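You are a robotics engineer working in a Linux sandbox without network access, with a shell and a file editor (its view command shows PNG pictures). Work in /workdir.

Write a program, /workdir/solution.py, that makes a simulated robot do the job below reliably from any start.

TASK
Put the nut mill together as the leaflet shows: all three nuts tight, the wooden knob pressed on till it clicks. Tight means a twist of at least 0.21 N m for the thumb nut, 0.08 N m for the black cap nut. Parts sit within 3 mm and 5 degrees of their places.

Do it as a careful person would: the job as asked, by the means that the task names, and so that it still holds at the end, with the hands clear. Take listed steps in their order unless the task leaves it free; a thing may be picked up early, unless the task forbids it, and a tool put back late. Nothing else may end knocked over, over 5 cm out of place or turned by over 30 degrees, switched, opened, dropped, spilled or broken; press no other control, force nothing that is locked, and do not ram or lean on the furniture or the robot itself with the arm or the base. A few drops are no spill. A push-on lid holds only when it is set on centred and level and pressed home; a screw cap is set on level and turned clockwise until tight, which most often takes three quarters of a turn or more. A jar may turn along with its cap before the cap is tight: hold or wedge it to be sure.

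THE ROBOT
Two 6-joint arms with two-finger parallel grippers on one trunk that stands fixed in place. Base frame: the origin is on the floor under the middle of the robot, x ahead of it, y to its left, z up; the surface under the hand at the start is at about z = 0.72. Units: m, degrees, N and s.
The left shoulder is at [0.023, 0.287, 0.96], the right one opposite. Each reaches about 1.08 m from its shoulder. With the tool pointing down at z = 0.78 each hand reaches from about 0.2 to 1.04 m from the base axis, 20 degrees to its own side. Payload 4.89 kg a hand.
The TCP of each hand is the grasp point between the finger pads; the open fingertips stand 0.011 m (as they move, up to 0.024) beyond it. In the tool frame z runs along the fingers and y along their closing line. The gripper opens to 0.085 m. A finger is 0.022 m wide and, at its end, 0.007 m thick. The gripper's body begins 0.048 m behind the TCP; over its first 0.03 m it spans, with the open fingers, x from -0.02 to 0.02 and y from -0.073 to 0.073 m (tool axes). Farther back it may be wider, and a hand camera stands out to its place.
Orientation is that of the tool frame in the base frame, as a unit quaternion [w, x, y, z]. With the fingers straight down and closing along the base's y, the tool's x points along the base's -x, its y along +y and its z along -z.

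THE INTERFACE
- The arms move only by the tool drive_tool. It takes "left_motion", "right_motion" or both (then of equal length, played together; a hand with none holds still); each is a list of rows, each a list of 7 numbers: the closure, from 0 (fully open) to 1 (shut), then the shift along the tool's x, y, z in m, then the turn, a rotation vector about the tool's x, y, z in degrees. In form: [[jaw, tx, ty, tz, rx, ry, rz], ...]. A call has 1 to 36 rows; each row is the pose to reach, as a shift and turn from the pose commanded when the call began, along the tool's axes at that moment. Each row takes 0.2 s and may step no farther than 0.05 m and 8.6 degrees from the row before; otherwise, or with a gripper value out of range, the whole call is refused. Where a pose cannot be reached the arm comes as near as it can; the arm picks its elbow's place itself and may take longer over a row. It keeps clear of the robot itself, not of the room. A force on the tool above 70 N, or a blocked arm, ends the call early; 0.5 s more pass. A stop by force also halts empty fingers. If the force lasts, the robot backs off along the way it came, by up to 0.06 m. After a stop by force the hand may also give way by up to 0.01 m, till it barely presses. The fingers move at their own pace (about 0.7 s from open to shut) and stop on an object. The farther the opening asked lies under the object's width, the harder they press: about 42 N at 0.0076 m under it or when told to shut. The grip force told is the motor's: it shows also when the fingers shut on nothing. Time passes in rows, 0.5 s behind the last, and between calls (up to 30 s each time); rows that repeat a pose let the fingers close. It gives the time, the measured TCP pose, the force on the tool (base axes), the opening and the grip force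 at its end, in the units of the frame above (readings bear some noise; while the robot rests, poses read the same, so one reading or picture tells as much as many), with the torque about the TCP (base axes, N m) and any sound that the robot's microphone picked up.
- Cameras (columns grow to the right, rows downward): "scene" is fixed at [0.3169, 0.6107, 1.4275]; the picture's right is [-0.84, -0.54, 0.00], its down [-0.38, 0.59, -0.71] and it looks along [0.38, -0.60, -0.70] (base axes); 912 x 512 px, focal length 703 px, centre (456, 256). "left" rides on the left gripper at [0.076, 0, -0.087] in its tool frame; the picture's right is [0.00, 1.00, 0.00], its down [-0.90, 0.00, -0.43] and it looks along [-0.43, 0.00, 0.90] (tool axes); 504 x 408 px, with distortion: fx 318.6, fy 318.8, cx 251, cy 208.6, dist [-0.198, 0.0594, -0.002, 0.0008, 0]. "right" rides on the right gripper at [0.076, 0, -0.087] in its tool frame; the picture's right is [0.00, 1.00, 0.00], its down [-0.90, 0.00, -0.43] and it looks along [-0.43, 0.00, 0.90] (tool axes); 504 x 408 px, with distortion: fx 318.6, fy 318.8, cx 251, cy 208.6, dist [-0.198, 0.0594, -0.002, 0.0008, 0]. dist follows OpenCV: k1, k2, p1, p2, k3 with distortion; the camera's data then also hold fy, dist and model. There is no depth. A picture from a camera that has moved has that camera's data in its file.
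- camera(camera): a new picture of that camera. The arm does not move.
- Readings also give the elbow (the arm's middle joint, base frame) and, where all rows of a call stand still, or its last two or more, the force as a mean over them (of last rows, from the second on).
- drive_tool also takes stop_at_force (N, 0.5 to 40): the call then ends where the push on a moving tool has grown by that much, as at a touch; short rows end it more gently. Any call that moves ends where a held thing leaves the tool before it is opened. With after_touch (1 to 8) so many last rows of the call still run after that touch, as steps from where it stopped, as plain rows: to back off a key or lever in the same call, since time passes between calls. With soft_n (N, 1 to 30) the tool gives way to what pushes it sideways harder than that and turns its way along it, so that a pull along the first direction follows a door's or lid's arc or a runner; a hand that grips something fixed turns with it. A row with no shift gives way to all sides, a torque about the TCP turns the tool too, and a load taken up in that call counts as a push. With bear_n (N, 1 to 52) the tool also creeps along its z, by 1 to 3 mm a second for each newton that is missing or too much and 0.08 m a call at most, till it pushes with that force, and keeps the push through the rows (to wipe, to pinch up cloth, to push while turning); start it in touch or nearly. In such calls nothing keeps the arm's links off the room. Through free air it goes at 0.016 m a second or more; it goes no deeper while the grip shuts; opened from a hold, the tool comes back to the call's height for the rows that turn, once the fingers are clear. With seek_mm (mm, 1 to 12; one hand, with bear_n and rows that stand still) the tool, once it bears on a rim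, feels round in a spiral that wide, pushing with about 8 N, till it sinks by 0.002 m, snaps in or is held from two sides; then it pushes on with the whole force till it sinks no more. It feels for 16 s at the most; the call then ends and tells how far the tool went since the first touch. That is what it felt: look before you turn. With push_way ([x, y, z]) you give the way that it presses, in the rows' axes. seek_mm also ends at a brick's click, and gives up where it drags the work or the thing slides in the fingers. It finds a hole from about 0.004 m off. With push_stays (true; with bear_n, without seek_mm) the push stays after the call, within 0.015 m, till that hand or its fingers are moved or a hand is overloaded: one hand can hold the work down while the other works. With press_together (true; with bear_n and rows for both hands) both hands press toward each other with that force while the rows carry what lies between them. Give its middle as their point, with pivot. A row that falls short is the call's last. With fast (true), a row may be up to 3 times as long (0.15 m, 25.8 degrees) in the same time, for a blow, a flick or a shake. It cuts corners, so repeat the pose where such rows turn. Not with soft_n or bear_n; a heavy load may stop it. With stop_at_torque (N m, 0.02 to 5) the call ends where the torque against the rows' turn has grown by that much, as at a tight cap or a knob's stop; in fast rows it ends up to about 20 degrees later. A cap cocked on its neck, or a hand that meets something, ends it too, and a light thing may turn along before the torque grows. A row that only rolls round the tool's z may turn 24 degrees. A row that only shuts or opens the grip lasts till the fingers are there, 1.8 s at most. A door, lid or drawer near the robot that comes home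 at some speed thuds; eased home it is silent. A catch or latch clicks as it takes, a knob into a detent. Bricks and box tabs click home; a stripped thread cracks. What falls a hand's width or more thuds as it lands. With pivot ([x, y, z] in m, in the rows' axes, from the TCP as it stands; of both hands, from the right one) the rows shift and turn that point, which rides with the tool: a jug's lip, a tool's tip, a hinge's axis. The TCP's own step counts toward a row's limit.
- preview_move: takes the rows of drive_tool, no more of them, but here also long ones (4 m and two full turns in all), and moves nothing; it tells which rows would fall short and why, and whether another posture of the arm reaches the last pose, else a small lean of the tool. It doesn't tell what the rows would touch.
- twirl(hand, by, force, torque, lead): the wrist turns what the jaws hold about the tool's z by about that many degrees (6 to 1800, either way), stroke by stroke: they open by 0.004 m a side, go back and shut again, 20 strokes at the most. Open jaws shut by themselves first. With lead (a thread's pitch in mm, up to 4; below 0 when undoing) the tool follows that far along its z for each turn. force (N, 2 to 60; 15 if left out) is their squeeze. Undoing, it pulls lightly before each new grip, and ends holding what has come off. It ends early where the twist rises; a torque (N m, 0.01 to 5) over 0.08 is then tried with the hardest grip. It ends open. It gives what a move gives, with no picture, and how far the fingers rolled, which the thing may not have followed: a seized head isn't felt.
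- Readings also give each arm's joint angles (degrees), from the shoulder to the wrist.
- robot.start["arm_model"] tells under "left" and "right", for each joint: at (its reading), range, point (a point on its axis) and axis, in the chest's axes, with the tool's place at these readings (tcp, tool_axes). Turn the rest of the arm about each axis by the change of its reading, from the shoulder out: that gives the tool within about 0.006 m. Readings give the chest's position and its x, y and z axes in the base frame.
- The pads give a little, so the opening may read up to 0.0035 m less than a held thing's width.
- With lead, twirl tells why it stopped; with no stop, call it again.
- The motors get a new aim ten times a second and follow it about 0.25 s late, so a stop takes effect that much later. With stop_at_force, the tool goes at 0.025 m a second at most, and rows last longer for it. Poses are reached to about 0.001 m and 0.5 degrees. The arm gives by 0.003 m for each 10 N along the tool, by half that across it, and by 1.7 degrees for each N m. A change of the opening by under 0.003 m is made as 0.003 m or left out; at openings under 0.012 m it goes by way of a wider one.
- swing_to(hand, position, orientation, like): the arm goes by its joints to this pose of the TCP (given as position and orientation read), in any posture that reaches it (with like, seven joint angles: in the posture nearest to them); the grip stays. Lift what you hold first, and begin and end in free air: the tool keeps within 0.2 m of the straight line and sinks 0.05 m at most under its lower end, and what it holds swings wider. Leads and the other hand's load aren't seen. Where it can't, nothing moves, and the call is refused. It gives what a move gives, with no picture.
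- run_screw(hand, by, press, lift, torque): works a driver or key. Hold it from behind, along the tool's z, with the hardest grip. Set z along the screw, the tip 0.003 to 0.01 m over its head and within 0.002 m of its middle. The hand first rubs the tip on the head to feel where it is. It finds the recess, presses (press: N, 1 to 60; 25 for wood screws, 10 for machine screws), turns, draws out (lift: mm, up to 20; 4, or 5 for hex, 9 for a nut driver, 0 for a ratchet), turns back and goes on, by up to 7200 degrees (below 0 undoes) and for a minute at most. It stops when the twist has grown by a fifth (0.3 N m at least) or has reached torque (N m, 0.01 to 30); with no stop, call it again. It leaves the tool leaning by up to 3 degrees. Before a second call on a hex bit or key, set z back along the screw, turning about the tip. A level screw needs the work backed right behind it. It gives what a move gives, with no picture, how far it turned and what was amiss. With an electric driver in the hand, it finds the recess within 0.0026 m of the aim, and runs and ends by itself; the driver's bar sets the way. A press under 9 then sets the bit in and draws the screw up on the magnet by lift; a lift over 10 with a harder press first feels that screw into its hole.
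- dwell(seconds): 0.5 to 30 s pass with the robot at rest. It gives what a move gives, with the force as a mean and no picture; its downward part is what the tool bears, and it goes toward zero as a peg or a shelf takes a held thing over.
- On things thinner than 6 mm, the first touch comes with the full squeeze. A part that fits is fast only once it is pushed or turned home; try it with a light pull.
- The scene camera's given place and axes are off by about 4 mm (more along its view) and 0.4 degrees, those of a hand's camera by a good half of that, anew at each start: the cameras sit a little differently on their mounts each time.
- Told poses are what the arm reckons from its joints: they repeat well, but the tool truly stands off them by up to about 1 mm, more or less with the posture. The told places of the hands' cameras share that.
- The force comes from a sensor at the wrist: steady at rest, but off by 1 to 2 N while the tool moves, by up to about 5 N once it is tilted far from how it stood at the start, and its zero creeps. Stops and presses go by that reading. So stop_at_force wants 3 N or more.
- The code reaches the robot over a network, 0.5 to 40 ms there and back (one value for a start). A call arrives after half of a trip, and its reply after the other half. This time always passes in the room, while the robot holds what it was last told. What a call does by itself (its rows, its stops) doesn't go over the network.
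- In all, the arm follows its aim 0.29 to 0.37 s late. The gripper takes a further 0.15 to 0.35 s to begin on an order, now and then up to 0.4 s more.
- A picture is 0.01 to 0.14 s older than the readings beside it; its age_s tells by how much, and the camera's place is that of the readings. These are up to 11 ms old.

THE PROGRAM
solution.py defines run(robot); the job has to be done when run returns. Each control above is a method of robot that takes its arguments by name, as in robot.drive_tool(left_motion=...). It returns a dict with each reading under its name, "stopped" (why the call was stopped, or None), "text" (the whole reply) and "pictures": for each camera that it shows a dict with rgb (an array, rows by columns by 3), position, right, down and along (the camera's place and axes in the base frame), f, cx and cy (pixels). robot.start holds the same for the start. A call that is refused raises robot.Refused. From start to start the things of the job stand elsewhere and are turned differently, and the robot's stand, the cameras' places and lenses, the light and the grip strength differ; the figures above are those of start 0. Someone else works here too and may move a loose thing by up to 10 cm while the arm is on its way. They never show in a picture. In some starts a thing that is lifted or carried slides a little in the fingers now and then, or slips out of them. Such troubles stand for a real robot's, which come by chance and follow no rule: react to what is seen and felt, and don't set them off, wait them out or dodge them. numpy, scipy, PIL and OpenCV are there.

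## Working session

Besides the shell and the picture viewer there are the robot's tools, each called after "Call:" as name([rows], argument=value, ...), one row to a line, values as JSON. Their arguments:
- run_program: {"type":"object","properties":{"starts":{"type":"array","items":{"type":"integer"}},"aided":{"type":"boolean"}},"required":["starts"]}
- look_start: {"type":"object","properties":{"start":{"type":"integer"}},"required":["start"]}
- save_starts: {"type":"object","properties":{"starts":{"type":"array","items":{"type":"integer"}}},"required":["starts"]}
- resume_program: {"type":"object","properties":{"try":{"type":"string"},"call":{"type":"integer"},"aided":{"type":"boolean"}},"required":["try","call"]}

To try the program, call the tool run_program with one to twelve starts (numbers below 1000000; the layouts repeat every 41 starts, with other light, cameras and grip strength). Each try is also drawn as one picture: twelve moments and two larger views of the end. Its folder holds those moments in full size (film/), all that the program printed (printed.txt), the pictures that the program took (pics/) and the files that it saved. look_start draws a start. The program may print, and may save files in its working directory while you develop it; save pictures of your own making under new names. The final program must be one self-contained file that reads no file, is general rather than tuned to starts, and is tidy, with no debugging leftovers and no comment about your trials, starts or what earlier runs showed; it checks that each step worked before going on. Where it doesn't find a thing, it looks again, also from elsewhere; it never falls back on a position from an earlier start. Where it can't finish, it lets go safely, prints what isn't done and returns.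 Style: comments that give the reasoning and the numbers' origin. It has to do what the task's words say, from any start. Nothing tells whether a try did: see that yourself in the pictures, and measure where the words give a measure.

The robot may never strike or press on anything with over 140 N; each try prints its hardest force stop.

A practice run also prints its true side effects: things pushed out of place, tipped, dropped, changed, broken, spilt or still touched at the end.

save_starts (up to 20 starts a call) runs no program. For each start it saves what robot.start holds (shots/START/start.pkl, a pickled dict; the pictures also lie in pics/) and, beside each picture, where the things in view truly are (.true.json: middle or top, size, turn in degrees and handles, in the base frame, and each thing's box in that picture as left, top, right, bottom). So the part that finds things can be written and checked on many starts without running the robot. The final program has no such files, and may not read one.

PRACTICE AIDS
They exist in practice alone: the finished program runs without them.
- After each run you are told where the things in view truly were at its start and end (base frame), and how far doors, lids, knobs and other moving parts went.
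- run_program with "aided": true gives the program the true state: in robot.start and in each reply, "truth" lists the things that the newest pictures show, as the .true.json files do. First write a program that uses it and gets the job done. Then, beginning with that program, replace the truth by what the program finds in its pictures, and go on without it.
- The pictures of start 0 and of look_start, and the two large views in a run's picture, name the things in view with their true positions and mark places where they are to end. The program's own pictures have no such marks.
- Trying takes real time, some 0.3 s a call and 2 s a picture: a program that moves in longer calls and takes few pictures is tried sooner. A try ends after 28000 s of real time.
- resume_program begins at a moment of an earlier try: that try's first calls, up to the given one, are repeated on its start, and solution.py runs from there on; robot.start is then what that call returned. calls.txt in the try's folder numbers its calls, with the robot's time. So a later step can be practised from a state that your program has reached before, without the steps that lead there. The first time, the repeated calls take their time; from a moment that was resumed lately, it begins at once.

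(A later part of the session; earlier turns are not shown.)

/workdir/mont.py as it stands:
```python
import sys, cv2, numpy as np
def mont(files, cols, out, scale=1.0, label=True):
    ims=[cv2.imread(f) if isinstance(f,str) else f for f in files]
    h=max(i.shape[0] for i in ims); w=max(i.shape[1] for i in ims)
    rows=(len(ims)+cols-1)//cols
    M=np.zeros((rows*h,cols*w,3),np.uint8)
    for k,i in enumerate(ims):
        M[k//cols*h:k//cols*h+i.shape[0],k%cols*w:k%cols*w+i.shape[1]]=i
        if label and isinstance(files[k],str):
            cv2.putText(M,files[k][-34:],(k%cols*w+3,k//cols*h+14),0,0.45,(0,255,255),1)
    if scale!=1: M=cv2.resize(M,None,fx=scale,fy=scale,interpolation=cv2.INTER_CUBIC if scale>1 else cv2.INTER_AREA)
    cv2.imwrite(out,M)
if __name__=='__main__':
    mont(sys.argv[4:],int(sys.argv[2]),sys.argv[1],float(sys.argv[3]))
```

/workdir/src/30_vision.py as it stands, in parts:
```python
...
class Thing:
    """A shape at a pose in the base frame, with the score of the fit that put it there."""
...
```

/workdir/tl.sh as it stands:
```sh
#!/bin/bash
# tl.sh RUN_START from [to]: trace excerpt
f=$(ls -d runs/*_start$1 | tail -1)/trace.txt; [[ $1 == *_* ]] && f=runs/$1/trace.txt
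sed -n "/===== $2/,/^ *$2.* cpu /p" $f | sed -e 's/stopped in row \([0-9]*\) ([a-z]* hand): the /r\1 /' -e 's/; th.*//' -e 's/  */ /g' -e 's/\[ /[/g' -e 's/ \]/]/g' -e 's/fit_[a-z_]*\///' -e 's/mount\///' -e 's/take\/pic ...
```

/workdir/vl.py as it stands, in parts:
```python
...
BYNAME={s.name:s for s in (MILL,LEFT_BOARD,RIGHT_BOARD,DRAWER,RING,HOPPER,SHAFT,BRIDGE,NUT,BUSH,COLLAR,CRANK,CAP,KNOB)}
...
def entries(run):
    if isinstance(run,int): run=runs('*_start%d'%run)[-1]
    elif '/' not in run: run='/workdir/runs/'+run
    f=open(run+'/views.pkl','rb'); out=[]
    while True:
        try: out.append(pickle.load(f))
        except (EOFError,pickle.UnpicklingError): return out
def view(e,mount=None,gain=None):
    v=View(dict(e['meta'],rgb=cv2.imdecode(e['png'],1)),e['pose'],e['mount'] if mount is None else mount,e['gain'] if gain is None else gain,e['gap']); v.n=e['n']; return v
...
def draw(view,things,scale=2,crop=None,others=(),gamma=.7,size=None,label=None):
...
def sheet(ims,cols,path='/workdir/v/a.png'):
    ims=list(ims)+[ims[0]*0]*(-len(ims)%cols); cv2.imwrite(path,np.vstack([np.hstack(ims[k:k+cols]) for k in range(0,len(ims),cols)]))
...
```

```bash
cd /workdir; pkill -f memlog.sh; sort -k2 -n mem.log | tail -1; tail -1 mem.log; for s in 82 85 88 89 92 96 104 111 120 121; do echo "$s: $(grep -a ' cpu ' runs/021_start$s/trace.txt | awk '{printf "%s ", $(NF>0?0:0)=="" ? "" : ""}' >/dev/null; grep -a ' cpu ' runs/021_start$s/trace.txt | sed -e 's/.* cpu \([0-9]*\) rss \([0-9]*\).*/\1/' | tr '\n' ' ') rss $(grep -a ' cpu ' runs/021_start$s/trace.txt | tail -1 | sed 's/.*rss \([0-9]*\).*/\1/')"; done; ./tl.sh 85 crank 190 | grep -v "^ *[0-9.]* [rl] .*\(closely\|/go\)" | head -70
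```

```text
19:20:31 2795 1189 0.20
20:32:59 266 3717 0.02
82: 71 13 12 8 11 9 7 7 9 4 24 12 5 14 1 3  rss 307
85: 68 31 14 6 13 10 7 9 38 5 66  rss 343
88: 68 48 13 6 92 9 6 6 10 5 6 15 5 8 1 3  rss 302
89: 76 31 21 7 17 10 4 12 11 5 17 16 9 9 1 3  rss 303
92: 73 14 12 6 12 9 7 7 50 3 8 13 9 8 0 2  rss 307
96: 72 13 12 7 14 9 7 6 8 5 11 17 8 9 0 2  rss 307
104: 82 29 10 5 63 11 10 5 28  rss 302
111: 112 257 108 6 27 10 8  rss 395
120: 66 25 14 6 20 9 12 4 11 5 8 12 5 8 0 2  rss 302
121: 71 12 11 6 74 9 7 6 10 5 9  rss 306
===== crank
 fit mill body refit_mill [97] score 0.61 moved [-0. -0.3 0.1] 0.1d ERR [-0.1 0.3 -0.4] tilt 0/0
 937.4 r [-0.2 -0.2 203.] off [-0.2 0.2 0.] 0.3d F [-0.6 -0.4 0.4] Mz 0.01 gap 22.0 square_shaft/close_in 
 938.6 r [-0.2 -0.1 203.1] off [-0.1 0.2 0.1] 0.2d F [-0.4 -0.4 0.4] Mz 0.01 gap 8.4 square_shaft/set_jaws 
 939.4 r [-0.2 -0.1 203.1] off [-0.1 0.2 0.1] 0.2d F [-0.5 -0.5 0.4] Mz 0.02 gap 8.4 square_shaft 
 940.7 r [-0.2 -0.1 203.2] off [-0. 0.1 0.2] 0.1d F [-0.5 -0.3 0.3] Mz 0.01 gap 22.0 square_shaft/set_jaws 
 942.1 r [-0. -0.1 262.] off [-0.1 -0.1 -1.1] 0.1d F [0.2 -0.5 -1.5] Mz 0.00 gap 22.0 square_shaft/back_off 
 settle crank [98, 99] score 0.54 [420.7 -16.9 24.8] ERR [-0.3 0.4 1.2] tilt 12/23
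 PLAN crank right cost 1.0/0.3 width 25 lean 12 -> 0 grip [42. 0. 24.1]
 fit crank pick [100] score 0.56 moved [-0. 0.2 -0.] 0.0d ERR [-0.4 0.6 1.2] tilt 12/23
 963.0 r [422.3 -18.6 34.6] off [-0. 0.3 -0.6] 0.3d F [0.5 -0.7 -0.4] Mz 0.03 gap 36.9 pick/close_in 
 964.5 r [422.3 -18.7 34.6] off [-0.1 0.3 -0.6] 0.3d F [0. -0.6 -0.4] Mz 0.03 gap 25.2 pick/set_jaws 
 load crank 101 score 0.57 moved [0.2 -0.1 -0.] ERR [-0.3 0.4 1.2] tilt 10/10
TROUBLE the right hand didn't get through: r5 held thing left the tool
 967.7 r [422.4 -18.3 109.1] off [0.1 0. -0.1] 0.0d F [-0.1 -1. -0.7] Mz 0.02 gap 36.9 recover/let_go/set_jaws 
 969.3 r [426.5 -30.1 168.7] off [-0.3 -0.3 0.8] 0.0d F [-0.2 -1. -2.4] Mz 0.04 gap 36.9 recover/let_go/back_off 
 973.2 r [73.1 -3.8 294.5] off [-0.4 -0.9 0.] 0.2d F [0.2 -0.6 -1.4] Mz 0.00 gap 36.9 check_mill/look_at 
 974.9 r [73.1 -3.8 294.6] off [-0.2 -0.4 0.1] 0.1d F [0. -0.9 -1.3] Mz 0.00 gap 85.3 check_mill/look_at/set_jaws 
 fit mill body refit_mill [102] score 0.38 moved [-0.1 0.1 0.1] 0.0d ERR [-0.2 0.5 -0.3] tilt 0/0
 fit mill body refit_mill [103] score 0.63 moved [0.2 0. 0.] 0.0d ERR [0.1 0.5 -0.3] tilt 0/0
 981.5 r [-0.6 0.5 202.5] off [0.5 0.6 -0.5] 0.1d F [-0.4 -1.3 -0.9] Mz 0.02 gap 22.0 square_shaft/close_in 
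 982.7 r [-0.5 0.2 203.6] off [0.2 0.5 0.6] 0.2d F [-0.7 -0.6 -0.2] Mz 0.01 gap 8.4 square_shaft/set_jaws 
 983.6 r [-0.5 0.1 203.6] off [0.1 0.5 0.6] 0.1d F [-0.8 -1. 1.5] Mz 0.00 gap 8.4 square_shaft 
 984.8 r [-0.4 0.2 202.3] off [0.2 0.1 -1.] 0.2d F [-0.4 -1.3 -0.5] Mz 0.01 gap 22.0 square_shaft/set_jaws 
 986.4 r [-0.3 -0.3 262.7] off [-0.5 0.1 -0.1] 0.1d F [-0.3 -1.1 -0.9] Mz -0.03 gap 22.0 square_shaft/back_off 
 990.5 r [392.5 -38.6 259.1] off [-0.9 0.3 0.9] 0.4d F [-0.8 0. -0.9] Mz 0.01 gap 22.0 locate/review/overview/look_at 
 992.5 r [392.5 -38.6 258.9] off [-0.5 0.1 0.3] 0.2d F [-1.2 0.4 0.] Mz 0.02 gap 85.3 locate/review/overview/look_at/set_jaws 
 995.7 r [442.2 -109.4 242.4] off [0.1 0.8 0.6] 0.3d F [-0.8 -1. -1.2] Mz 0.00 gap 85.3 locate/review/overview/look_at 
 999.2 r [504.5 -24.3 214.] off [0.1 -0.2 -0.3] 0.2d F [-0.9 -1.7 0.6] Mz -0.07 gap 85.3 locate/review/overview/look_at 
1003.1 r [396.6 -20.5 229.2] off [0. -0.2 -0.2] 0.2d F [-0.5 -0.7 -0.4] Mz -0.05 gap 85.3 locate/review/overview/look_at 
1007.5 r [446.4 -28. 249.4] off [0.3 -0.4 0.4] 0.2d F [0. 0. -1.6] Mz -0.01 gap 85.3 locate/review/overview/look_at 
1011.6 r [343.7 -114.8 193.6] off [-0.5 0.2 0.7] 0.1d F [0.8 0.4 -1.7] Mz -0.04 gap 85.3 locate/review/overview/look_at 
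 found crank score 0.57 [854.7 -554.9 741.4] yaw -80 ERR [-0.3 0.1 0.4] tilt 0/0
 settle crank [110, 111] score 0.55 [420.9 -22.1 19.8] ERR [-0.4 0.4 0.2] tilt 0/0
 PLAN crank right cost 1.0/0.5 width 25 lean 0 -> 0 grip [42. 0. 25.6]
 fit crank pick [112] score 0.64 moved [-0. 0.1 0.] 0.0d ERR [-0.4 0.4 0.2] tilt 0/0
1025.9 r [422.2 -21.8 32.4] off [0. 0.1 0.4] 0.3d F [0.2 -0.9 -0.3] Mz 0.00 gap 36.4 pick/close_in 
1027.3 r [422.2 -21.8 32.4] off [0. 0.1 0.4] 0.3d F [0.3 -0.7 -0.6] Mz -0.02 gap 24.8 pick/set_jaws 
 load crank 113 score 0.55 moved [-0.3 0. -0.] ERR [-0.5 0.7 -0.7] tilt 0/0
TROUBLE the right hand didn't get through: r5 held thing left the tool
1030.5 r [422. -21.9 107.2] off [0. 0. -0.1] 0.2d F [-0.2 -0.5 -0.5] Mz -0.02 gap 36.9 recover/let_go/set_jaws 
1032.2 r [422.5 -21.8 167.5] off [-0. -0.3 0.3] 0.1d F [-0.7 -1.4 -1.8] Mz -0.02 gap 36.9 recover/let_go/back_off 
1035.2 r [71.9 -3.5 294.5] off [-0.2 0.3 0.] 0.2d F [-0.3 -0.7 -1.2] Mz 0.01 gap 36.9 check_mill/look_at 
1037.0 r [72.1 -3.5 294.5] off [-0.1 -0. 0.] 0.1d F [0. -0.9 -1.6] Mz 0.02 gap 85.3 check_mill/look_at/set_jaws 
 fit mill body refit_mill [114] score 0.37 moved [0.1 -0.1 0.] 0.0d ERR [0.1 0.4 -0.3] tilt 0/0
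 fit mill body refit_mill [115] score 0.61 moved [-0.2 -0. 0.1] 0.0d ERR [-0.1 0.4 -0.2] tilt 0/0
1043.1 r [0.4 0.3 202.6] off [0.3 -0.4 -0.4] 0.3d F [-0.6 -0.7 -0.8] Mz 0.00 gap 22.4 square_shaft/close_in 
1044.3 r [0.4 0.4 202.7] off [0.4 -0.4 -0.3] 0.3d F [-0.2 -0.7 0.] Mz 0.01 gap 8.4 square_shaft/set_jaws 
1045.2 r [0.4 -0.6 202.7] off [-0.6 -0.4 -0.3] 0.3d F [0.7 -0.3 -0.1] Mz 0.02 gap 8.4 square_shaft 
1046.4 r [0.4 -0.7 202.7] off [-0.4 -0.2 -0.1] 0.2d F [0.3 -0.3 -0.4] Mz 0.03 gap 22.0 square_shaft/set_jaws 
1047.9 r [0.5 -0.4 263.] off [0.3 -0.2 0.2] 0.3d F [0.1 -0.8 0.] Mz 0.00 gap 22.0 square_shaft/back_off 
1052.0 r [391.8 -43.4 258.3] off [-0.4 0.3 0.2] 0.2d F [-0.7 -0.6 -0.5] Mz -0.02 gap 22.0 locate/review/overview/look_at 
1053.7 r [391.5 -43.2 258.2] off [-0. 0.4 0.] 0.1d F [-1. -0.7 -0.9] Mz -0.03 gap 85.3 locate/review/overview/look_at/set_jaws 
1056.8 r [442.7 -115.4 242.2] off [-0.5 -0.4 0.5] 0.3d F [-0.1 -1. -0.9] Mz 0.00 gap 85.3 locate/review/overview/look_at 
1060.2 r [504. -29.3 214.] off [0.3 -0.3 -0.3] 0.2d F [-0.1 -2.3 -1.] Mz 0.00 gap 85.3 locate/review/overview/look_at 
1064.2 r [394.9 -25.9 229.6] off [-0.1 0.9 0.3] 0.2d F [-0.9 -0.8 -0.9] Mz -0.05 gap 85.3 locate/review/overview/look_at 
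1068.5 r [453.1 -3.7 247.8] off [0.4 0.1 0.2] 0.2d F [-1. 0.5 -0.3] Mz 0.01 gap 85.3 locate/review/overview/look_at 
1072.8 r [343.4 -120.2 192.8] off [-0.7 -0.2 -0.] 0.1d F [1.2 0.3 -1.7] Mz -0.07 gap 85.3 locate/review/overview/look_at 
 found crank score 0.26 [1028.5 -548.2 743.7] yaw -95 ERR [158.5 9.8 3.7] tilt 48/90
 settle crank [122, 123] score 0.19 [415.3 150.1 29.4] ERR [156.4 9.4 11.2] tilt 31/90
 settle crank [122, 123] score 0.13 [412.1 153.5 17.2] ERR [159.9 12.6 -1.] tilt 28/90
 settle crank [122, 123] score 0.15 [412.5 192.3 23.6] ERR [198.7 12.4 5.4] tilt 23/90
 found crank score 0.15 [1068.7 -545.6 745.4] yaw -88 ERR [198.7 12.4 5.4] tilt 23/90
1109.4 r [252. -21.8 258.2] off [0.1 -0.1 -0.2] 0.2d F [-0.3 -1.2 -1.3] Mz -0.06 gap 85.3 locate/review/overview/look_at 
1112.5 r [301.3 -93.4 242.2] off [0.4 0.8 0.1] 0.2d F [0.2 -1.2 -1.6] Mz 0.02 gap 85.3 locate/review/overview/look_at 
1116.5 r [408.1 -9.6 190.6] off [-0.8 -0.5 0.1] 0.1d F [-1.2 -1.5 -0.9] Mz -0.13 gap 85.3 locate/review/overview/look_at 
1120.8 r [255.3 -4.8 229.6] off [-0. 0.2 -0.1] 0.2d F [-0.7 -0.4 -1.] Mz -0.04 gap 85.3 locate/review/overview/look_at 
1125.1 r [305.4 -13. 249.3] off [-0.5 -0.3 0.1] 0.3d F [-0.1 0.4 -0.7] Mz -0.01 gap 85.3 locate/review/overview/look_at 
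1129.3 r [202.6 -98.7 193.5] off [-0.2 0.4 0.4] 0.3d F [0.8 0.5 -2.3] Mz -0.07 gap 85.3 locate/review/overview/look_at 
 found crank score 0.26 [1026.2 -548.2 748.6] yaw -97 ERR [156.2 9.8 8.6] tilt 35/90
```

```bash
cd /workdir && grep -a -B4 -A1 "STOP.*held thing" runs/021_start*/trace.txt | sed -e 's/runs.021_start//; s/.trace.txt//; s/  */ /g; s/\[ /[/g; s/stopped in row/r/' | cut -c1-210 | grep -v " view "; grep -a "PLAN" runs/021_start*/trace.txt | wc -l; grep -a "PLAN.*\(shaft\|crank\)" runs/02[01]_start*/trace.txt | sed -e 's/runs.//; s/.trace.txt//; s/  */ /g'
```

```text
104- 410.9 l [84.7 264. 30.2] off [0.2 0.2 0.2] 0.3d F [0.5 -0.2 0.7] Mz 0.02 gap 23.6 mount/take/set_aside/pick/pick/close_in 
104- 412.1 l [84.7 264.1 30.2] off [0.2 0.3 0.2] 0.3d F [0.4 -0.2 0.9] Mz 0.04 gap 12.0 mount/take/set_aside/pick/pick/set_jaws 
104- load grinding shaft 42 score 0.36 moved [-0.3 -0.1 0.4] ERR [-0. -0.1 -0.6] tilt 97/96
104: 413.9 l [84.4 264.4 109.4] off [140.8 89.9 46.5] 45.7d F [-0.4 -0.1 -0.1] Mz 0.04 gap 0.0 mount/take/set_aside/put_down/carry/go STOP r 5 (left hand): the held thing left the tool; the commanded pose is no
104-TROUBLE the left hand didn't get through: r 5 (left hand): the held thing left the tool; the commanded pose is now the measured one mount/take/set_aside/put_down/carry/go
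--
85- 963.0 r [422.3 -18.6 34.6] off [-0. 0.3 -0.6] 0.3d F [0.5 -0.7 -0.4] Mz 0.03 gap 36.9 fit_crank/mount/take/pick/pick/close_in 
85- 964.5 r [422.3 -18.7 34.6] off [-0.1 0.3 -0.6] 0.3d F [0. -0.6 -0.4] Mz 0.03 gap 25.2 fit_crank/mount/take/pick/pick/set_jaws 
85- load crank 101 score 0.57 moved [0.2 -0.1 -0. ] ERR [-0.3 0.4 1.2] tilt 10/10
85: 966.3 r [422.4 -18.4 109.2] off [-16.2 -382. -138.4] 19.7d F [-0.3 -1. -0.3] Mz 0.02 gap 0.0 fit_crank/mount/insert/carry/go STOP r 5 (right hand): the held thing left the tool; the commanded pose is now th
85-TROUBLE the right hand didn't get through: r 5 (right hand): the held thing left the tool; the commanded pose is now the measured one fit_crank/mount/insert/carry/go
--
85-1025.9 r [422.2 -21.8 32.4] off [0. 0.1 0.4] 0.3d F [0.2 -0.9 -0.3] Mz 0.00 gap 36.4 fit_crank/mount/take/pick/pick/close_in 
85-1027.3 r [422.2 -21.8 32.4] off [0. 0.1 0.4] 0.3d F [0.3 -0.7 -0.6] Mz -0.02 gap 24.8 fit_crank/mount/take/pick/pick/set_jaws 
85- load crank 113 score 0.55 moved [-0.3 0. -0. ] ERR [-0.5 0.7 -0.7] tilt 0/0
85:1029.1 r [422. -21.9 107.3] off [-20.4 -380.3 -142.8] 10.2d F [-0.6 0.3 -0.8] Mz -0.02 gap 0.0 fit_crank/mount/insert/carry/go STOP r 5 (right hand): the held thing left the tool; the commanded pose is now t
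85-TROUBLE the right hand didn't get through: r 5 (right hand): the held thing left the tool; the commanded pose is now the measured one fit_crank/mount/insert/carry/go
--
88- 502.4 l [63.8 211.9 35.1] off [0.3 -0.7 0.1] 0.3d F [0.3 -1. -0.9] Mz -0.06 gap 24.5 mount/take/pick/pick/close_in 
88- 503.9 l [63.8 211.9 35.2] off [0.3 -0.7 0.2] 0.3d F [0.4 -1.3 -0.8] Mz -0.08 gap 12.1 mount/take/pick/pick/set_jaws 
88- load grinding shaft 51 score 0.43 moved [0.2 -0.4 0.2] ERR [-0. 0.3 0.9] tilt 96/96
88: 505.8 l [63.4 212.4 100.8] off [36. 195. -159.3] 141.7d F [0.2 -1.3 -1.5] Mz -0.09 gap 0.0 mount/insert/carry/go STOP r 4 (left hand): the held thing left the tool; the commanded pose is now the measured on
88-TROUBLE the left hand didn't get through: r 4 (left hand): the held thing left the tool; the commanded pose is now the measured one mount/insert/carry/go
--
89- 777.1 r [105.9 -172.8 33.8] off [-0.1 -0.2 -0.4] 0.2d F [0.4 0.5 -0.1] Mz -0.03 gap 42.0 fit_thumb_nut/mount/take/pick/pick/close_in 
89- 779.1 r [105.9 -172.7 33.6] off [-0.1 -0.1 -0.6] 0.2d F [0.5 0.6 0.1] Mz -0.04 gap 28.5 fit_thumb_nut/mount/take/pick/pick/set_jaws 
89- load thumb nut 78 score 0.57 moved [0.3 0.4 -0. ] ERR [0.5 -0.9 -0.3] tilt 0/0
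89: 781.8 r [106.4 -173.4 180.6] off [151.6 -189.2 -38.3] 1.0d F [0.3 0.3 -0.6] Mz -0.06 gap 0.0 fit_thumb_nut/mount/insert/carry/go STOP r 9 (right hand): the held thing left the tool; the commanded pose is no
89-TROUBLE the right hand didn't get through: r 9 (right hand): the held thing left the tool; the commanded pose is now the measured one fit_thumb_nut/mount/insert/carry/go
125
020_start56: PLAN grinding shaft left cost 1.8/0.7 width 12 lean 30 -> 30 grip [-10.7 0. 78.6]
020_start56: PLAN crank right cost 0.9/0.1 width 25 lean 18 -> 0 grip [42. 0. 25.6]
020_start57: PLAN grinding shaft left cost 2.1/0.9 width 12 lean 44 -> 45 grip [12.4 0. 90.9]
020_start57: PLAN crank right cost 0.1/0.0 width 26 lean 0 -> 0 grip [42. -0. 21.1]
020_start58: PLAN grinding shaft right cost 3.2/1.2 width 12 lean 56 -> 45 grip [-16.6 0. 96.6]
020_start60: PLAN grinding shaft left cost 3.3/1.3 width 12 lean 52 -> 45 grip [-17.3 0. 88.8]
020_start65: PLAN grinding shaft left cost 1.1/0.8 width 12 lean 7 -> 9 grip [-17.8 0. 49. ]
020_start65: PLAN grinding shaft left cost 2.8/1.3 width 12 lean 51 -> 45 grip [-17.3 0. 88.8]
020_start65: PLAN crank right cost 1.2/0.2 width 25 lean 10 -> 0 grip [42. 0. 27.1]
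020_start65: PLAN crank right cost 0.5/0.1 width 25 lean 0 -> 0 grip [42. 0. 25.6]
020_start67: PLAN grinding shaft left cost 2.8/1.3 width 12 lean 50 -> 45 grip [17.3 0. 88.8]
020_start67: PLAN crank right cost 0.5/0.1 width 25 lean 0 -> 0 grip [42. 0. 25.6]
021_start104: PLAN grinding shaft left cost 2.2/1.5 width 12 lean 17 -> 9 grip [19.2 0. 48.6]
021_start104: PLAN grinding shaft left cost 7.0/4.9 width 12 lean 40 -> 60 grip [-23.4 0. 96.6]
021_start111: PLAN grinding shaft left cost 5.8/3.8 width 12 lean 52 -> 45 grip [-20.9 0. 92.4]
021_start120: PLAN grinding shaft right cost 5.4/3.4 width 12 lean 53 -> 45 grip [19.4 0. 91. ]
021_start120: PLAN crank right cost 0.1/0.0 width 26 lean 0 -> 0 grip [42. -0. 21.1]
021_start121: PLAN grinding shaft left cost 1.7/0.9 width 12 lean 7 -> 9 grip [16.3 0. 49.4]
021_start121: PLAN grinding shaft right cost 3.4/1.7 width 12 lean 51 -> 45 grip [-17.3 0. 88.8]
021_start121: PLAN crank right cost 1.0/0.3 width 25 lean 10 -> 0 grip [42. 0. 24.1]
021_start82: PLAN grinding shaft left cost 3.1/1.2 width 12 lean 61 -> 30 grip [-14.4 0. 83. ]
021_start82: PLAN crank right cost 6.6/6.2 width 8 lean 20 -> 15 grip [87.4 4.1 38.8]
021_start82: PLAN crank left cost 1.0/0.3 width 25 lean 0 -> 0 grip [42. 0. 24.1]
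021_start85: PLAN grinding shaft left cost 3.8/1.9 width 12 lean 46 -> 45 grip [-18.4 0. 89.9]
021_start85: PLAN crank right cost 1.0/0.3 width 25 lean 12 -> 0 grip [42. 0. 24.1]
021_start85: PLAN crank right cost 1.0/0.5 width 25 lean 0 -> 0 grip [42. 0. 25.6]
021_start85: PLAN crank right cost 0.4/0.2 width 25 lean 22 -> 15 grip [45.3 0. 19.3]
021_start88: PLAN grinding shaft right cost 1.7/1.2 width 12 lean 1 -> 6 grip [-18.5 0. 54. ]
021_start88: PLAN grinding shaft left cost 3.1/1.7 width 12 lean 50 -> 45 grip [-17.3 0. 88.8]
021_start88: PLAN grinding shaft left cost 3.2/1.7 width 12 lean 50 -> 45 grip [-17.3 0. 88.8]
021_start88: PLAN crank right cost 1.0/0.3 width 25 lean 0 -> 0 grip [42. 0. 24.1]
021_start89: PLAN grinding shaft left cost 4.2/1.9 width 12 lean 36 -> 60 grip [-19. 0. 94.1]
021_start89: PLAN crank right cost 1.1/0.4 width 25 lean 9 -> 0 grip [48. -0. 24.1]
021_start89: PLAN crank right cost 1.0/0.5 width 25 lean 0 -> 0 grip [42. 0. 25.6]
021_start92: PLAN grinding shaft left cost 3.3/1.7 width 12 lean 51 -> 45 grip [-17.3 0. 88.8]
021_start92: PLAN crank right cost 1.1/0.5 width 25 lean 0 -> 0 grip [42. 0. 25.6]
021_start96: PLAN grinding shaft left cost 3.8/1.9 width 12 lean 47 -> 45 grip [18.4 0. 89.9]
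021_start96: PLAN crank left cost 1.0/0.5 width 25 lean 0 -> 0 grip [42. 0. 25.6]
```

```bash
cd /workdir && ./tl.sh 121 crank 190 | head -50; ./tl.sh 89 crank 190 | grep -a "fit\|best\|TROUBLE\|PLAN\|load\|slide" | head -30
```

```text
===== crank
 829.6 r [-0.4 0.2 262.9] off [0.4 -0.1 -0.1] 0.3d F [-0.2 0. -0.2] Mz -0.01 gap 22.0 square_shaft/go_to_easiest 
 fit mill body refit_mill [83] score 0.58 moved [0.3 -0.2 -0.] 0.4d ERR [-0.2 -0.4 -0.1] tilt 0/0
 833.0 r [-0.2 -0.2 203.] off [0.1 0.2 0.] 0.4d F [-0.1 -0.1 0.1] Mz 0.03 gap 22.0 square_shaft/close_in 
 834.6 r [-0.2 -0.2 203.] off [0.1 0.2 0.] 0.4d F [0.2 0.1 -0.1] Mz 0.02 gap 8.4 square_shaft/set_jaws 
 835.5 r [-0.2 -0.2 203.] off [0.1 0.2 0.] 0.4d F [0. 0. -0.1] Mz 0.02 gap 8.4 square_shaft 
 836.8 r [-0.1 -0.2 203.] off [-0. 0.1 0.] 0.4d F [0. 0. -0.1] Mz 0.02 gap 22.0 square_shaft/set_jaws 
 838.5 r [0.1 -0.5 262.6] off [-0.3 0.2 -0.4] 0.2d F [0.2 -0.6 0.1] Mz 0.00 gap 22.0 square_shaft/back_off 
 841.9 r [218. 356.8 140.7] off [0.2 -0.2 0.9] 0.3d F [0.2 -0.4 0.2] Mz 0.01 gap 22.0 locate/look_closely/close_views/look_at 
 843.6 r [218. 356.9 140.7] off [0.1 -0.2 0.5] 0.2d F [0.2 -0.3 0.1] Mz 0.01 gap 85.1 locate/look_closely/close_views/look_at/set_jaws 
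 846.4 r [283.5 423.8 122.4] off [0.3 -0.7 0.6] 0.3d F [0. -0.4 0.] Mz 0.02 gap 85.1 locate/look_closely/close_views/look_at 
 settle crank [84, 85] score 0.53 [230. 381. 22.7] ERR [0. -0.7 0.4] tilt 10/10
 PLAN crank right cost 1.0/0.3 width 25 lean 10 -> 0 grip [42. 0. 24.1]
 855.6 r [235.2 392.8 91.7] off [-0.5 0. -0.5] 0.5d F [-0.4 -0.3 0.3] Mz 0.01 gap 36.5 pick/go 
 fit crank pick [86] score 0.61 moved [-0.1 -0.1 0.] 0.0d ERR [-0.1 -0.8 0.4] tilt 10/10
 859.0 r [231.8 383.8 32.8] off [0.1 -0.1 -0.2] 0.4d F [0.2 -0.4 0.8] Mz 0.02 gap 36.5 pick/close_in 
 860.5 r [231.8 383.8 32.7] off [0.1 -0.1 -0.3] 0.3d F [-0.1 -0.3 0.8] Mz 0.01 gap 24.7 pick/set_jaws 
 load crank 87 score 0.56 moved [0.1 0.5 0.] ERR [0.4 0. 0.4] tilt 10/10
 867.3 r [1.5 41.3 249.5] off [-1.3 0.5 0.6] 0.4d F [0.2 -0.3 -0.1] Mz 0.01 gap 24.3 insert/carry/go 
 reload crank 88 score 0.37/0.44 moved [0.1 -0.2 0.2] 1.1d ERR [1.2 -2. 1.4] tilt 1/2
 fit mill body refit_mill [88] score 0.45 moved [-0.3 0.3 0.] 0.4d ERR [-0.5 -0.1 -0.1] tilt 0/0
 873.0 r [0.5 42. 201.2] off [-0.2 -0. 3.1] 0.2d F [0.5 -1.7 5.5] Mz 0.03 gap 24.3 insert/slide 
 874.7 r [0.6 42. 200.8] off [-0.3 -0. 2.7] 0.2d F [0.3 -0.6 0.6] Mz 0.03 gap 37.2 let_go/set_jaws 
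 876.5 r [2.3 40.8 258.5] off [-0.6 -0.1 -0.9] 0.1d F [0.3 -0.1 0.3] Mz 0.00 gap 37.2 let_go/back_off 
 fit mill body refit_mill [89] score 0.48 moved [-0.3 0. -0.] 0.1d ERR [-0.7 -0.1 -0.1] tilt 0/0
 fit crank height_above [89] score 0.08 moved [0.3 0.2 0.6] 0.2d ERR [30.2 76.9 173.6] tilt 0/19
TROUBLE the crank doesn't sit right mount
 878.5 r [3.1 39.4 318.1] off [-0.2 0.4 -0.8] 0.1d F [1.1 -0.5 -0.1] Mz 0.00 gap 37.2 recover/back_off 
 880.2 r [29.3 -69.6 291.8] off [-0.7 -0.2 -0.3] 0.1d F [0.8 0.1 0.8] Mz 0.01 gap 37.2 check_mill/look_at 
 881.9 r [29.4 -69.9 291.7] off [-0.4 0.1 -0.2] 0.1d F [0.7 0.2 1.] Mz 0.00 gap 85.1 check_mill/look_at/set_jaws 
 fit mill body refit_mill [90] score 0.47 moved [0.3 -0.5 -0.1] 0.1d ERR [-0.5 -0.5 -0.2] tilt 0/0
TROUBLE neither hand gets there square_shaft/go_to_easiest
 883.7 r [38.4 -71.3 351.1] off [0. 0.3 -0.1] 0.1d F [0.3 -0.2 0.6] Mz 0.00 gap 85.1 recover/back_off 
 885.3 r [28.4 -69.1 291.8] off [0.2 -0.5 -0.3] 0.1d F [0.9 0.7 0.8] Mz 0.01 gap 85.1 check_mill/look_at 
 fit mill body refit_mill [91] score 0.46 moved [0.1 0.1 -0.1] 0.0d ERR [-0.3 -0.5 -0.3] tilt 0/0
TROUBLE neither hand gets there square_shaft/go_to_easiest
 crank cpu 9 rss 306 mounts 
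 fit mill body refit_mill [108] score 0.60 moved [-0.4 1.2 -0.] 0.3d ERR [-0.3 0. -0.1] tilt 0/0
 PLAN crank right cost 1.1/0.4 width 25 lean 9 -> 0 grip [48. -0. 24.1]
 fit crank pick [111] score 0.08 moved [-0.2 0.2 0.] 0.0d ERR [-12.7 45. 3.4] tilt 9/5
TROUBLE the crank isn't where it was pick
 fit mill body refit_mill [112] score 0.52 moved [0.1 -0.4 -0.] 0.2d ERR [-0.2 -0.3 -0.1] tilt 0/0
 fit mill body refit_mill [113] score 0.60 moved [0.1 0.1 0.1] 0.3d ERR [-0.1 -0.2 -0.] tilt 0/0
 PLAN crank right cost 1.0/0.5 width 25 lean 0 -> 0 grip [42. 0. 25.6]
 fit crank pick [122] score 0.73 moved [0.3 -0. -0.] 0.0d ERR [-0.3 -0.2 1.5] tilt 0/0
 load crank 123 score 0.64 moved [-0.3 0.7 0.] ERR [0.2 0.3 0.5] tilt 0/0
 reload crank 124 score 0.61/0.62 moved [-0.1 0. 0.1] 0.1d ERR [-0.4 0. 1.] tilt 0/0
 fit mill body refit_mill [124] score 0.47 moved [-0.2 -0. 0.] 0.3d ERR [-0.3 -0.2 0.] tilt 0/0
1141.5 r [-0.3 -42.4 201.] off [-0.8 -0. 1.7] 0.1d F [-0.2 0.7 2.4] Mz -0.03 gap 24.8 insert/slide 
 fit mill body refit_mill [125] score 0.45 moved [-0. -0.1 -0.] 0.0d ERR [-0.3 -0.3 -0.] tilt 0/0
 fit crank height_above [125] score 0.63 moved [-0.6 -1.2 -1.7] 2.7d ERR [-0.1 0.5 2.6] tilt 2/6
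 fit mill body refit_mill [135] score 0.63 moved [-1.3 0.1 0.] 0.1d ERR [-0. -0.3 0.2] tilt 0/0
 best crank find_crank [135] score 0.42 moved [-13.4 -26.6 -0.] 44.3d ERR [-1.3 0.3 2.4] tilt 0/3
 best crank find_crank [135] score 0.56 moved [0.3 -0.1 -0.2] 0.4d ERR [-1. 0.3 2.1] tilt 0/3
 fit mill body refit_mill [136] score 0.53 moved [0.5 -0.1 -0.1] 0.1d ERR [0.5 -0.4 0.1] tilt 0/0
 fit mill body refit_mill [137] score 0.70 moved [-0.6 -0.3 0.] 0.1d ERR [-0.1 -0.7 0.2] tilt 0/0
 best crank find_crank [137] score 0.38 moved [-0.1 -3.4 -0.8] 5.7d ERR [-1. 0.2 1.5] tilt 1/3
 best crank find_crank [137] score 0.54 moved [0.4 -0. 0.1] 0.5d ERR [-0.6 0.1 1.7] tilt 1/3
 fit mill body refit_mill [138] score 0.57 moved [0.4 0.5 0.] 0.1d ERR [0.4 -0.2 0.2] tilt 0/0
 fit mill body refit_mill [139] score 0.72 moved [-0.2 -0.4 0.] 0.1d ERR [0.1 -0.5 0.2] tilt 0/0
 best crank find_crank [139] score 0.37 moved [0.5 -0.1 -0.9] 1.3d ERR [-1.2 -0.3 1.5] tilt 1/3
 best crank find_crank [139] score 0.50 moved [0.5 -0. -0.1] 0.3d ERR [-0.7 -0.4 1.4] tilt 1/3
 fit mill body refit_mill [149] score 0.71 moved [-0.8 -0.1 0.1] 0.0d ERR [-0.3 -0.3 0.2] tilt 0/0
 best crank find_crank [149] score 0.31 moved [0.1 -0.3 -0.1] 0.4d ERR [-2. -0.3 2.3] tilt 0/3
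 best crank find_crank [149] score 0.58 moved [0.5 -0. -0.] 0.1d ERR [-1.4 -0.4 2.2] tilt 0/3
```

```bash
cd /workdir && ls runs/021_start85 runs/021_start85/film; grep -n -a "96[3-6]\.\|102[5-9]\." runs/021_start85/calls.txt | cut -c1-400; grep -a "STOP.*held thing" runs/020_start*/trace.txt | sed -e 's/runs.020_start//; s/.trace.txt//; s/  */ /g; s/\[ /[/g; s/stopped in row/r/' | cut -c1-170
```

```text
runs/021_start85:
calls.txt
film
film.png
pics
printed.txt
solution.py
trace.txt
views.pkl

runs/021_start85/film:
00_0s.png
01_33s.png
02_98s.png
03_179s.png
04_236s.png
05_306s.png
06_408s.png
07_518s.png
08_642s.png
09_791s.png
10_977s.png
11_1176s.png
391:391 963.0 s drive_tool
392:392 964.5 s drive_tool
393:393 964.5 s camera
394:394 966.3 s drive_tool
426:426 1025.9 s drive_tool
427:427 1027.3 s drive_tool
428:428 1027.3 s camera
429:429 1029.1 s drive_tool
58: 509.9 r [327.4 -78.4 176. ] off [-64.8 -391.8 -44.5] 4.7d F [0.5 -0.6 -0.6] Mz -0.01 gap 0.0 fit_thumb_nut/mount/insert/carry/go STOP r 4 (right hand): the held thing
65: 472.3 r [249.8 -129.4 143.7] off [-124.5 -185.3 -76.2] 5.9d F [-0.4 0.2 0.1] Mz -0.01 gap 0.0 fit_thumb_nut/mount/insert/carry/go STOP r 4 (right hand): the held thin
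65:1447.1 l [-277.1 -97.9 208.2] off [-77.9 369. -56. ] 106.2d F [-1.2 3.2 2. ] Mz 0.15 gap 0.0 fit_knob/mount/insert/carry/go STOP r 5 (left hand): the held thing left t
67:1107.8 l [-197.5 -69. 218. ] off [-35.5 291.4 -46.5] 97.6d F [0.8 -0.7 0.5] Mz -0.15 gap 0.0 fit_knob/mount/insert/carry/go STOP r 5 (left hand): the held thing left t
```

```bash
cd /workdir && cat > t46.py <<'EOF'
from vl import *
ims=[]
for s,n in ((121,87),(121,88),(121,89),(85,101),(85,113),(85,116)):
    e=entries(s)[n]; v=view(e); T=[Thing(BYNAME[e['load'][0]],v.tool@e['load'][1])] if e['load'] else []
    ims.append(draw(v,T,scale=1.3,label='%d %d'%(s,n)))
sheet(ims,3)
EOF
python t46.py
```

```text
(no output)
```

View /workdir/v/a.png

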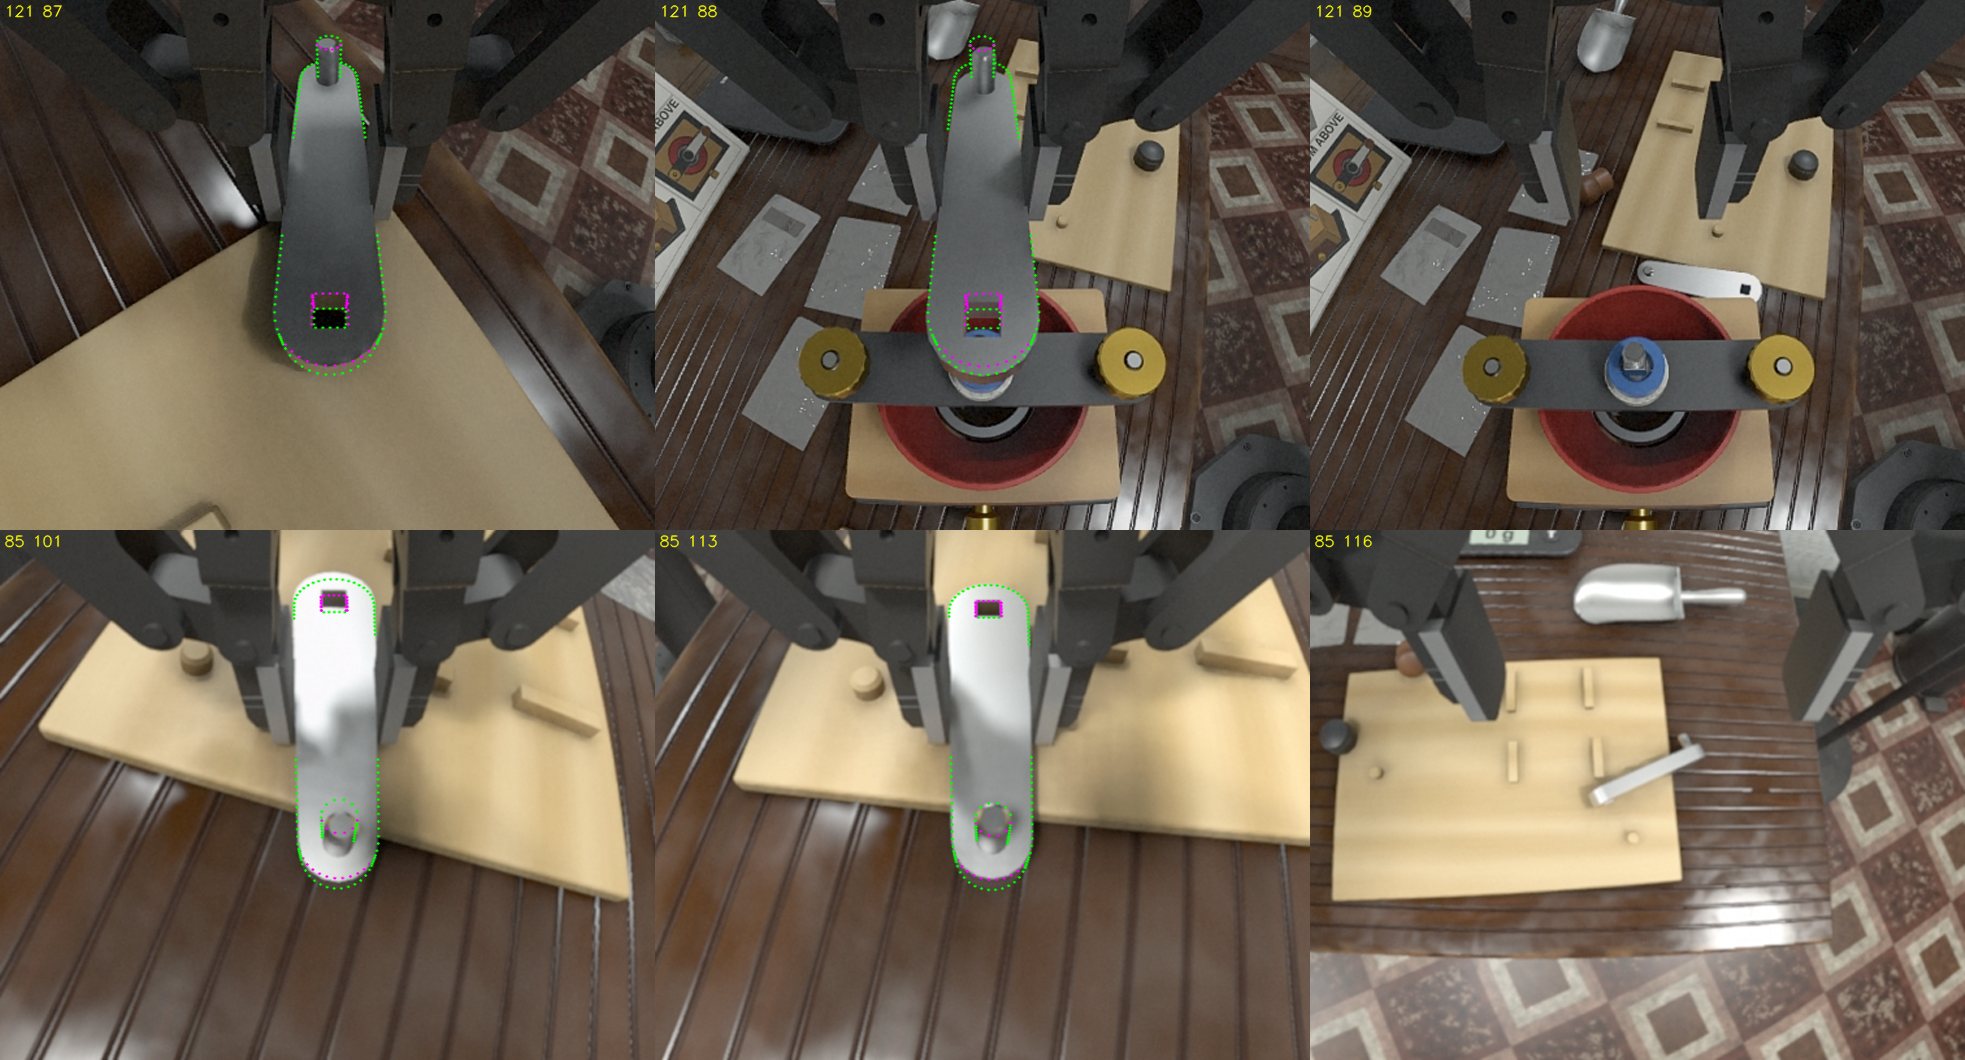

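```bash
cd /workdir && ./tl.sh 104 bush 200 | head -24; echo; ./tl.sh 104 "grinding shaft" 200 | grep -a "PLAN\|TROUBLE\|found\|settle\|reload\|height\|slide"; echo; grep -a "found\|settle" runs/021_start111/trace.txt | sed 's/  */ /g' | head -40
```

```text
===== bush
 992.3 r [-26.4 30. 264.8] off [-0.6 -0.3 0.1] 0.3d F [-0.5 -0.4 -1.2] Mz 0.03 gap 38.0 along_shaft/close_views/look_at 
 994.0 r [-26.4 30. 264.9] off [-0.3 -0.2 0.2] 0.2d F [-0.5 -0.3 -1.3] Mz 0.03 gap 85.2 along_shaft/close_views/look_at/set_jaws 
 996.7 r [19.9 -44.3 261.2] off [0.1 0. 0.2] 0.2d F [0.7 -0.3 -0.6] Mz 0.05 gap 85.2 along_shaft/close_views/look_at 
 fit mill body refit_mill [81] score 0.46 moved [0.1 -0.3 -0.] 0.3d ERR [-0. 0.1 -0.5] tilt 0/0
 best grinding shaft along_shaft [81, 82] score 0.27 moved [0.1 0.4 -0.] 0.3d ERR [-0. 0.4 0.1] tilt 0/0
1004.5 r [163.7 -426.3 86.] off [-0.3 -0.5 0.5] 0.3d F [0.6 0.2 -0.2] Mz -0.01 gap 85.2 locate/look_closely/close_views/look_at 
1009.2 r [150.1 -470.6 71.1] off [-0.7 -0. -0.1] 0.2d F [0.5 -0.6 -1.1] Mz 0.13 gap 85.2 locate/look_closely/close_views/look_at 
 settle bush [83, 84] score 0.09 [185.7 -437.1 15.5] ERR [330.4 -125.6 6.2] tilt 132/180
 settle bush [83, 84] score 0.10 [186. -436.5 13.7] ERR [330.7 -125. 4.5] tilt 52/180
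 settle bush [83, 84] score 0.09 [177.9 -383.1 11.4] ERR [323.9 -71.4 2.1] tilt 69/180
 settle bush [83, 84] score 0.19 [183.8 -396.7 14.5] ERR [329.5 -85.2 5.3] tilt 48/180
 found bush score 0.19 [1055.5 -477.2 734.3] yaw 0 ERR [329.5 -85.2 5.3] tilt 48/180
1016.8 r [70.4 -316.5 217.8] off [-0.1 0.9 0.] 0.3d F [-0.1 -0.3 -0.6] Mz 0.01 gap 85.2 locate/review/overview/look_at 
1019.9 r [44.6 -421.8 215.8] off [0.6 -0.5 0.5] 0.2d F [0.6 0. -0.8] Mz 0.04 gap 85.2 locate/review/overview/look_at 
1024.3 r [123. -508. 189.5] off [0.4 -0.2 -0.1] 0.2d F [1.3 -0.7 -1.1] Mz 0.23 gap 85.2 locate/review/overview/look_at 
1028.1 r [99.7 -426.8 211.3] off [-0.1 -0. 0.3] 0.3d F [0.7 -0.7 -0.5] Mz 0.08 gap 85.2 locate/review/overview/look_at 
1033.2 r [105.7 -426.3 234.3] off [0.2 0.2 -0.3] 0.2d F [-0.1 0.2 -0.6] Mz -0.02 gap 85.2 locate/review/overview/look_at 
1037.2 r [83.8 -323.1 191.3] off [-0.1 -0. -0.1] 0.4d F [-0.8 -0.5 -0.6] Mz 0.14 gap 85.2 locate/review/overview/look_at 
 found bush score 0.34 [1212.9 -246.2 736.3] yaw -13 ERR [486.9 145.8 7.3] tilt 134/180
TROUBLE there is no place to look from locate/look_closely/close_views/look_at
1049.3 r [50.7 -290.1 230.] off [-0.2 0.5 0.3] 0.2d F [-0.8 -0.3 -1.4] Mz 0.12 gap 85.2 recover/back_off 
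1052.4 r [-100.4 73.6 264.2] off [-0.5 -0.1 -1.4] 0.3d F [-1.3 -0.6 -0.4] Mz 0.20 gap 85.2 check_mill/look_at 
 fit mill body refit_mill [91] score 0.47 moved [-0.4 0.7 0.] 0.2d ERR [-0.4 0.8 -0.5] tilt 0/0

 settle grinding shaft [39, 40] score 0.52 [82.8 243.2 9.3] ERR [0.2 -1. -0.2] tilt 96/96
 PLAN grinding shaft left cost 2.2/1.5 width 12 lean 17 -> 9 grip [19.2 0. 48.6]
TROUBLE the left hand didn't get through: r5 held thing left the tool
 found grinding shaft score 0.42 [987.2 149.4 731.4] yaw 115 ERR [0.2 -0.6 0.4] tilt 96/96
 settle grinding shaft [50, 51] score 0.37 [98.3 227.8 9.8] ERR [0.8 -0.8 0.2] tilt 97/96
 PLAN grinding shaft left cost 7.0/4.9 width 12 lean 40 -> 60 grip [-23.4 0. 96.6]
 reload grinding shaft 54 score 0.22/0.29 moved [1.7 -0.7 1.9] 2.6d ERR [0.1 -1.6 -0.5] tilt 2/2
 496.0 l [-12.3 19.7 158.9] off [-0.4 -0. 0.2] 0.3d F [-0.1 -1.7 -0.3] Mz 0.16 gap 12.0 insert/slide 
 fit grinding shaft height_above [55] score 0.30 moved [0.3 -0.2 -1.8] 0.3d ERR [-1. 1.2 -0.9] tilt 0/0

 found mill body score 0.47 [734.1 -77.3 805.4] yaw 160 ERR [ 1.1 -2.3 -0.6] tilt 0/1
 found parts board score 0.26 [ 648. -376.8 727.5] yaw -95 ERR [ 0. -1.8 -0.5] tilt 0/0
 found bridge score 0.59 [ 715.8 -427. 740.1] yaw 85 ERR [0.8 0. 0.1] tilt 0/0
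 found crank score 0.56 [ 649.4 -416.3 749.7] yaw -95 ERR [ 0.4 -0.3 0.7] tilt 0/0
 found bush score 0.65 [ 674. -302.6 736.9] yaw 78 ERR [ 0. 0.4 -0.1] tilt 0/0
 found collar score 0.51 [ 533.1 -312.1 731.1] yaw 87 ERR [ 0.1 -0.1 0.1] tilt 92/90
 found thumb nut score 0.63 [ 743. -296. 735.9] yaw -13 ERR [-0. 0. 0.9] tilt 0/0
 found thumb nut score 0.40 [ 549.8 -239.8 730.1] yaw -148 ERR [ 1.8 0.2 -1.9] tilt 47/38
 found cap nut score 0.48 [ 559. -398.3 739.3] yaw 2 ERR [ 1. -0.3 1.3] tilt 0/0
 found knob score 0.47 [ 636.3 -512.2 742.1] yaw 123 ERR [-0.7 -0.2 0.1] tilt 81/85
 found hopper board score 0.59 [663.7 198.7 731.7] yaw -94 ERR [-0.3 0.7 0.7] tilt 0/0
 found hopper score 0.47 [708.4 228.7 754.8] yaw -56 ERR [0.4 0.7 0.8] tilt 0/0
 found drawer score 0.16 [659.2 113.2 751. ] yaw -93 ERR [ 0.2 0.2 -0. ] tilt 0/0
 found grinding ring score 0.11 [589.5 28.3 737.2] yaw 129 ERR [ -98.5 -311.7 -2.8] tilt 0/0
 found grinding shaft score 0.16 [623.3 48.9 745.7] yaw -174 ERR [ 81.3 -33.1 14.7] tilt 110/96
 settle drawer [17, 18] score 0.16 [ 133.8 -151.2 29.7] ERR [ 0.3 -0.2 0.1] tilt 0/0
 settle drawer [17, 18] score 0.12 [ 113.6 -161.2 29.2] ERR [22.7 2.4 -0. ] tilt 0/0
 settle drawer [17, 18] score 0.12 [ 113.6 -161.2 29.2] ERR [22.7 2.4 -0. ] tilt 0/0
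 found drawer score 0.12 [681.7 115.4 751. ] yaw 87 ERR [22.7 2.4 -0. ] tilt 0/0
 found drawer score 0.14 [659.4 113.4 750.7] yaw -93 ERR [ 0.4 0.4 -0.3] tilt 0/0
 settle drawer [25, 26] score 0.15 [ 134. -151.4 29.9] ERR [0.2 0.1 0.4] tilt 0/0
 settle drawer [25, 26] score 0.08 [ 111.9 -164. 25.8] ERR [25.3 4.5 -3.4] tilt 0/0
 settle drawer [25, 26] score 0.07 [ 113. -157.6 21.6] ERR [22.1 -1.2 -7.7] tilt 0/0
 found drawer score 0.08 [684.3 117.5 747.6] yaw 87 ERR [25.3 4.5 -3.4] tilt 0/0
 found drawer score 0.36 [657.8 118.7 757. ] yaw -91 ERR [-1.2 5.7 6. ] tilt 7/0
 settle drawer [33, 34] score 0.18 [ 133.5 -151.8 29.8] ERR [0.9 0.3 0.3] tilt 0/0
 settle drawer [33, 34] score 0.13 [ 107.1 -163.4 28.9] ERR [29.6 2.3 -0.3] tilt 0/0
 settle drawer [33, 34] score 0.13 [ 129.8 -150.7 20.8] ERR [ 4.1 -2. -8.7] tilt 0/0
 found drawer score 0.13 [688.6 115.3 750.7] yaw 87 ERR [29.6 2.3 -0.3] tilt 0/0
 found drawer score 0.16 [659.2 113.2 751. ] yaw -93 ERR [0.2 0.2 0. ] tilt 0/0
 settle drawer [41, 42] score 0.15 [ 134. -151.2 29.6] ERR [ 0.1 -0.1 0.1] tilt 0/0
 settle drawer [41, 42] score 0.12 [ 113.5 -161.3 29.1] ERR [22.9 2.5 -0.2] tilt 0/0
 settle drawer [41, 42] score 0.12 [ 113.5 -161.3 29.1] ERR [22.9 2.5 -0.2] tilt 0/0
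 found drawer score 0.12 [681.9 115.5 750.8] yaw 87 ERR [22.9 2.5 -0.2] tilt 0/0
 found grinding ring score 0.13 [ 825.8 -247.3 731. ] yaw 134 ERR [ 137.8 -587.3 -9. ] tilt 0/0
 found grinding shaft score 0.29 [651.9 -48.9 747.1] yaw 21 ERR [ 109.9 -130.9 16.1] tilt 93/96
 found drawer score 0.61 [659.6 113.7 751. ] yaw -93 ERR [ 0.6 0.7 -0. ] tilt 0/0
 settle drawer [49, 50] score 0.17 [ 133.6 -151.8 30.1] ERR [0.7 0.3 0.6] tilt 0/0
 settle drawer [49, 50] score 0.17 [ 133.6 -151.8 30.1] ERR [0.7 0.3 0.6] tilt 0/0
 settle drawer [49, 50] score 0.17 [ 133.6 -151.8 30.1] ERR [0.7 0.3 0.6] tilt 0/0
```

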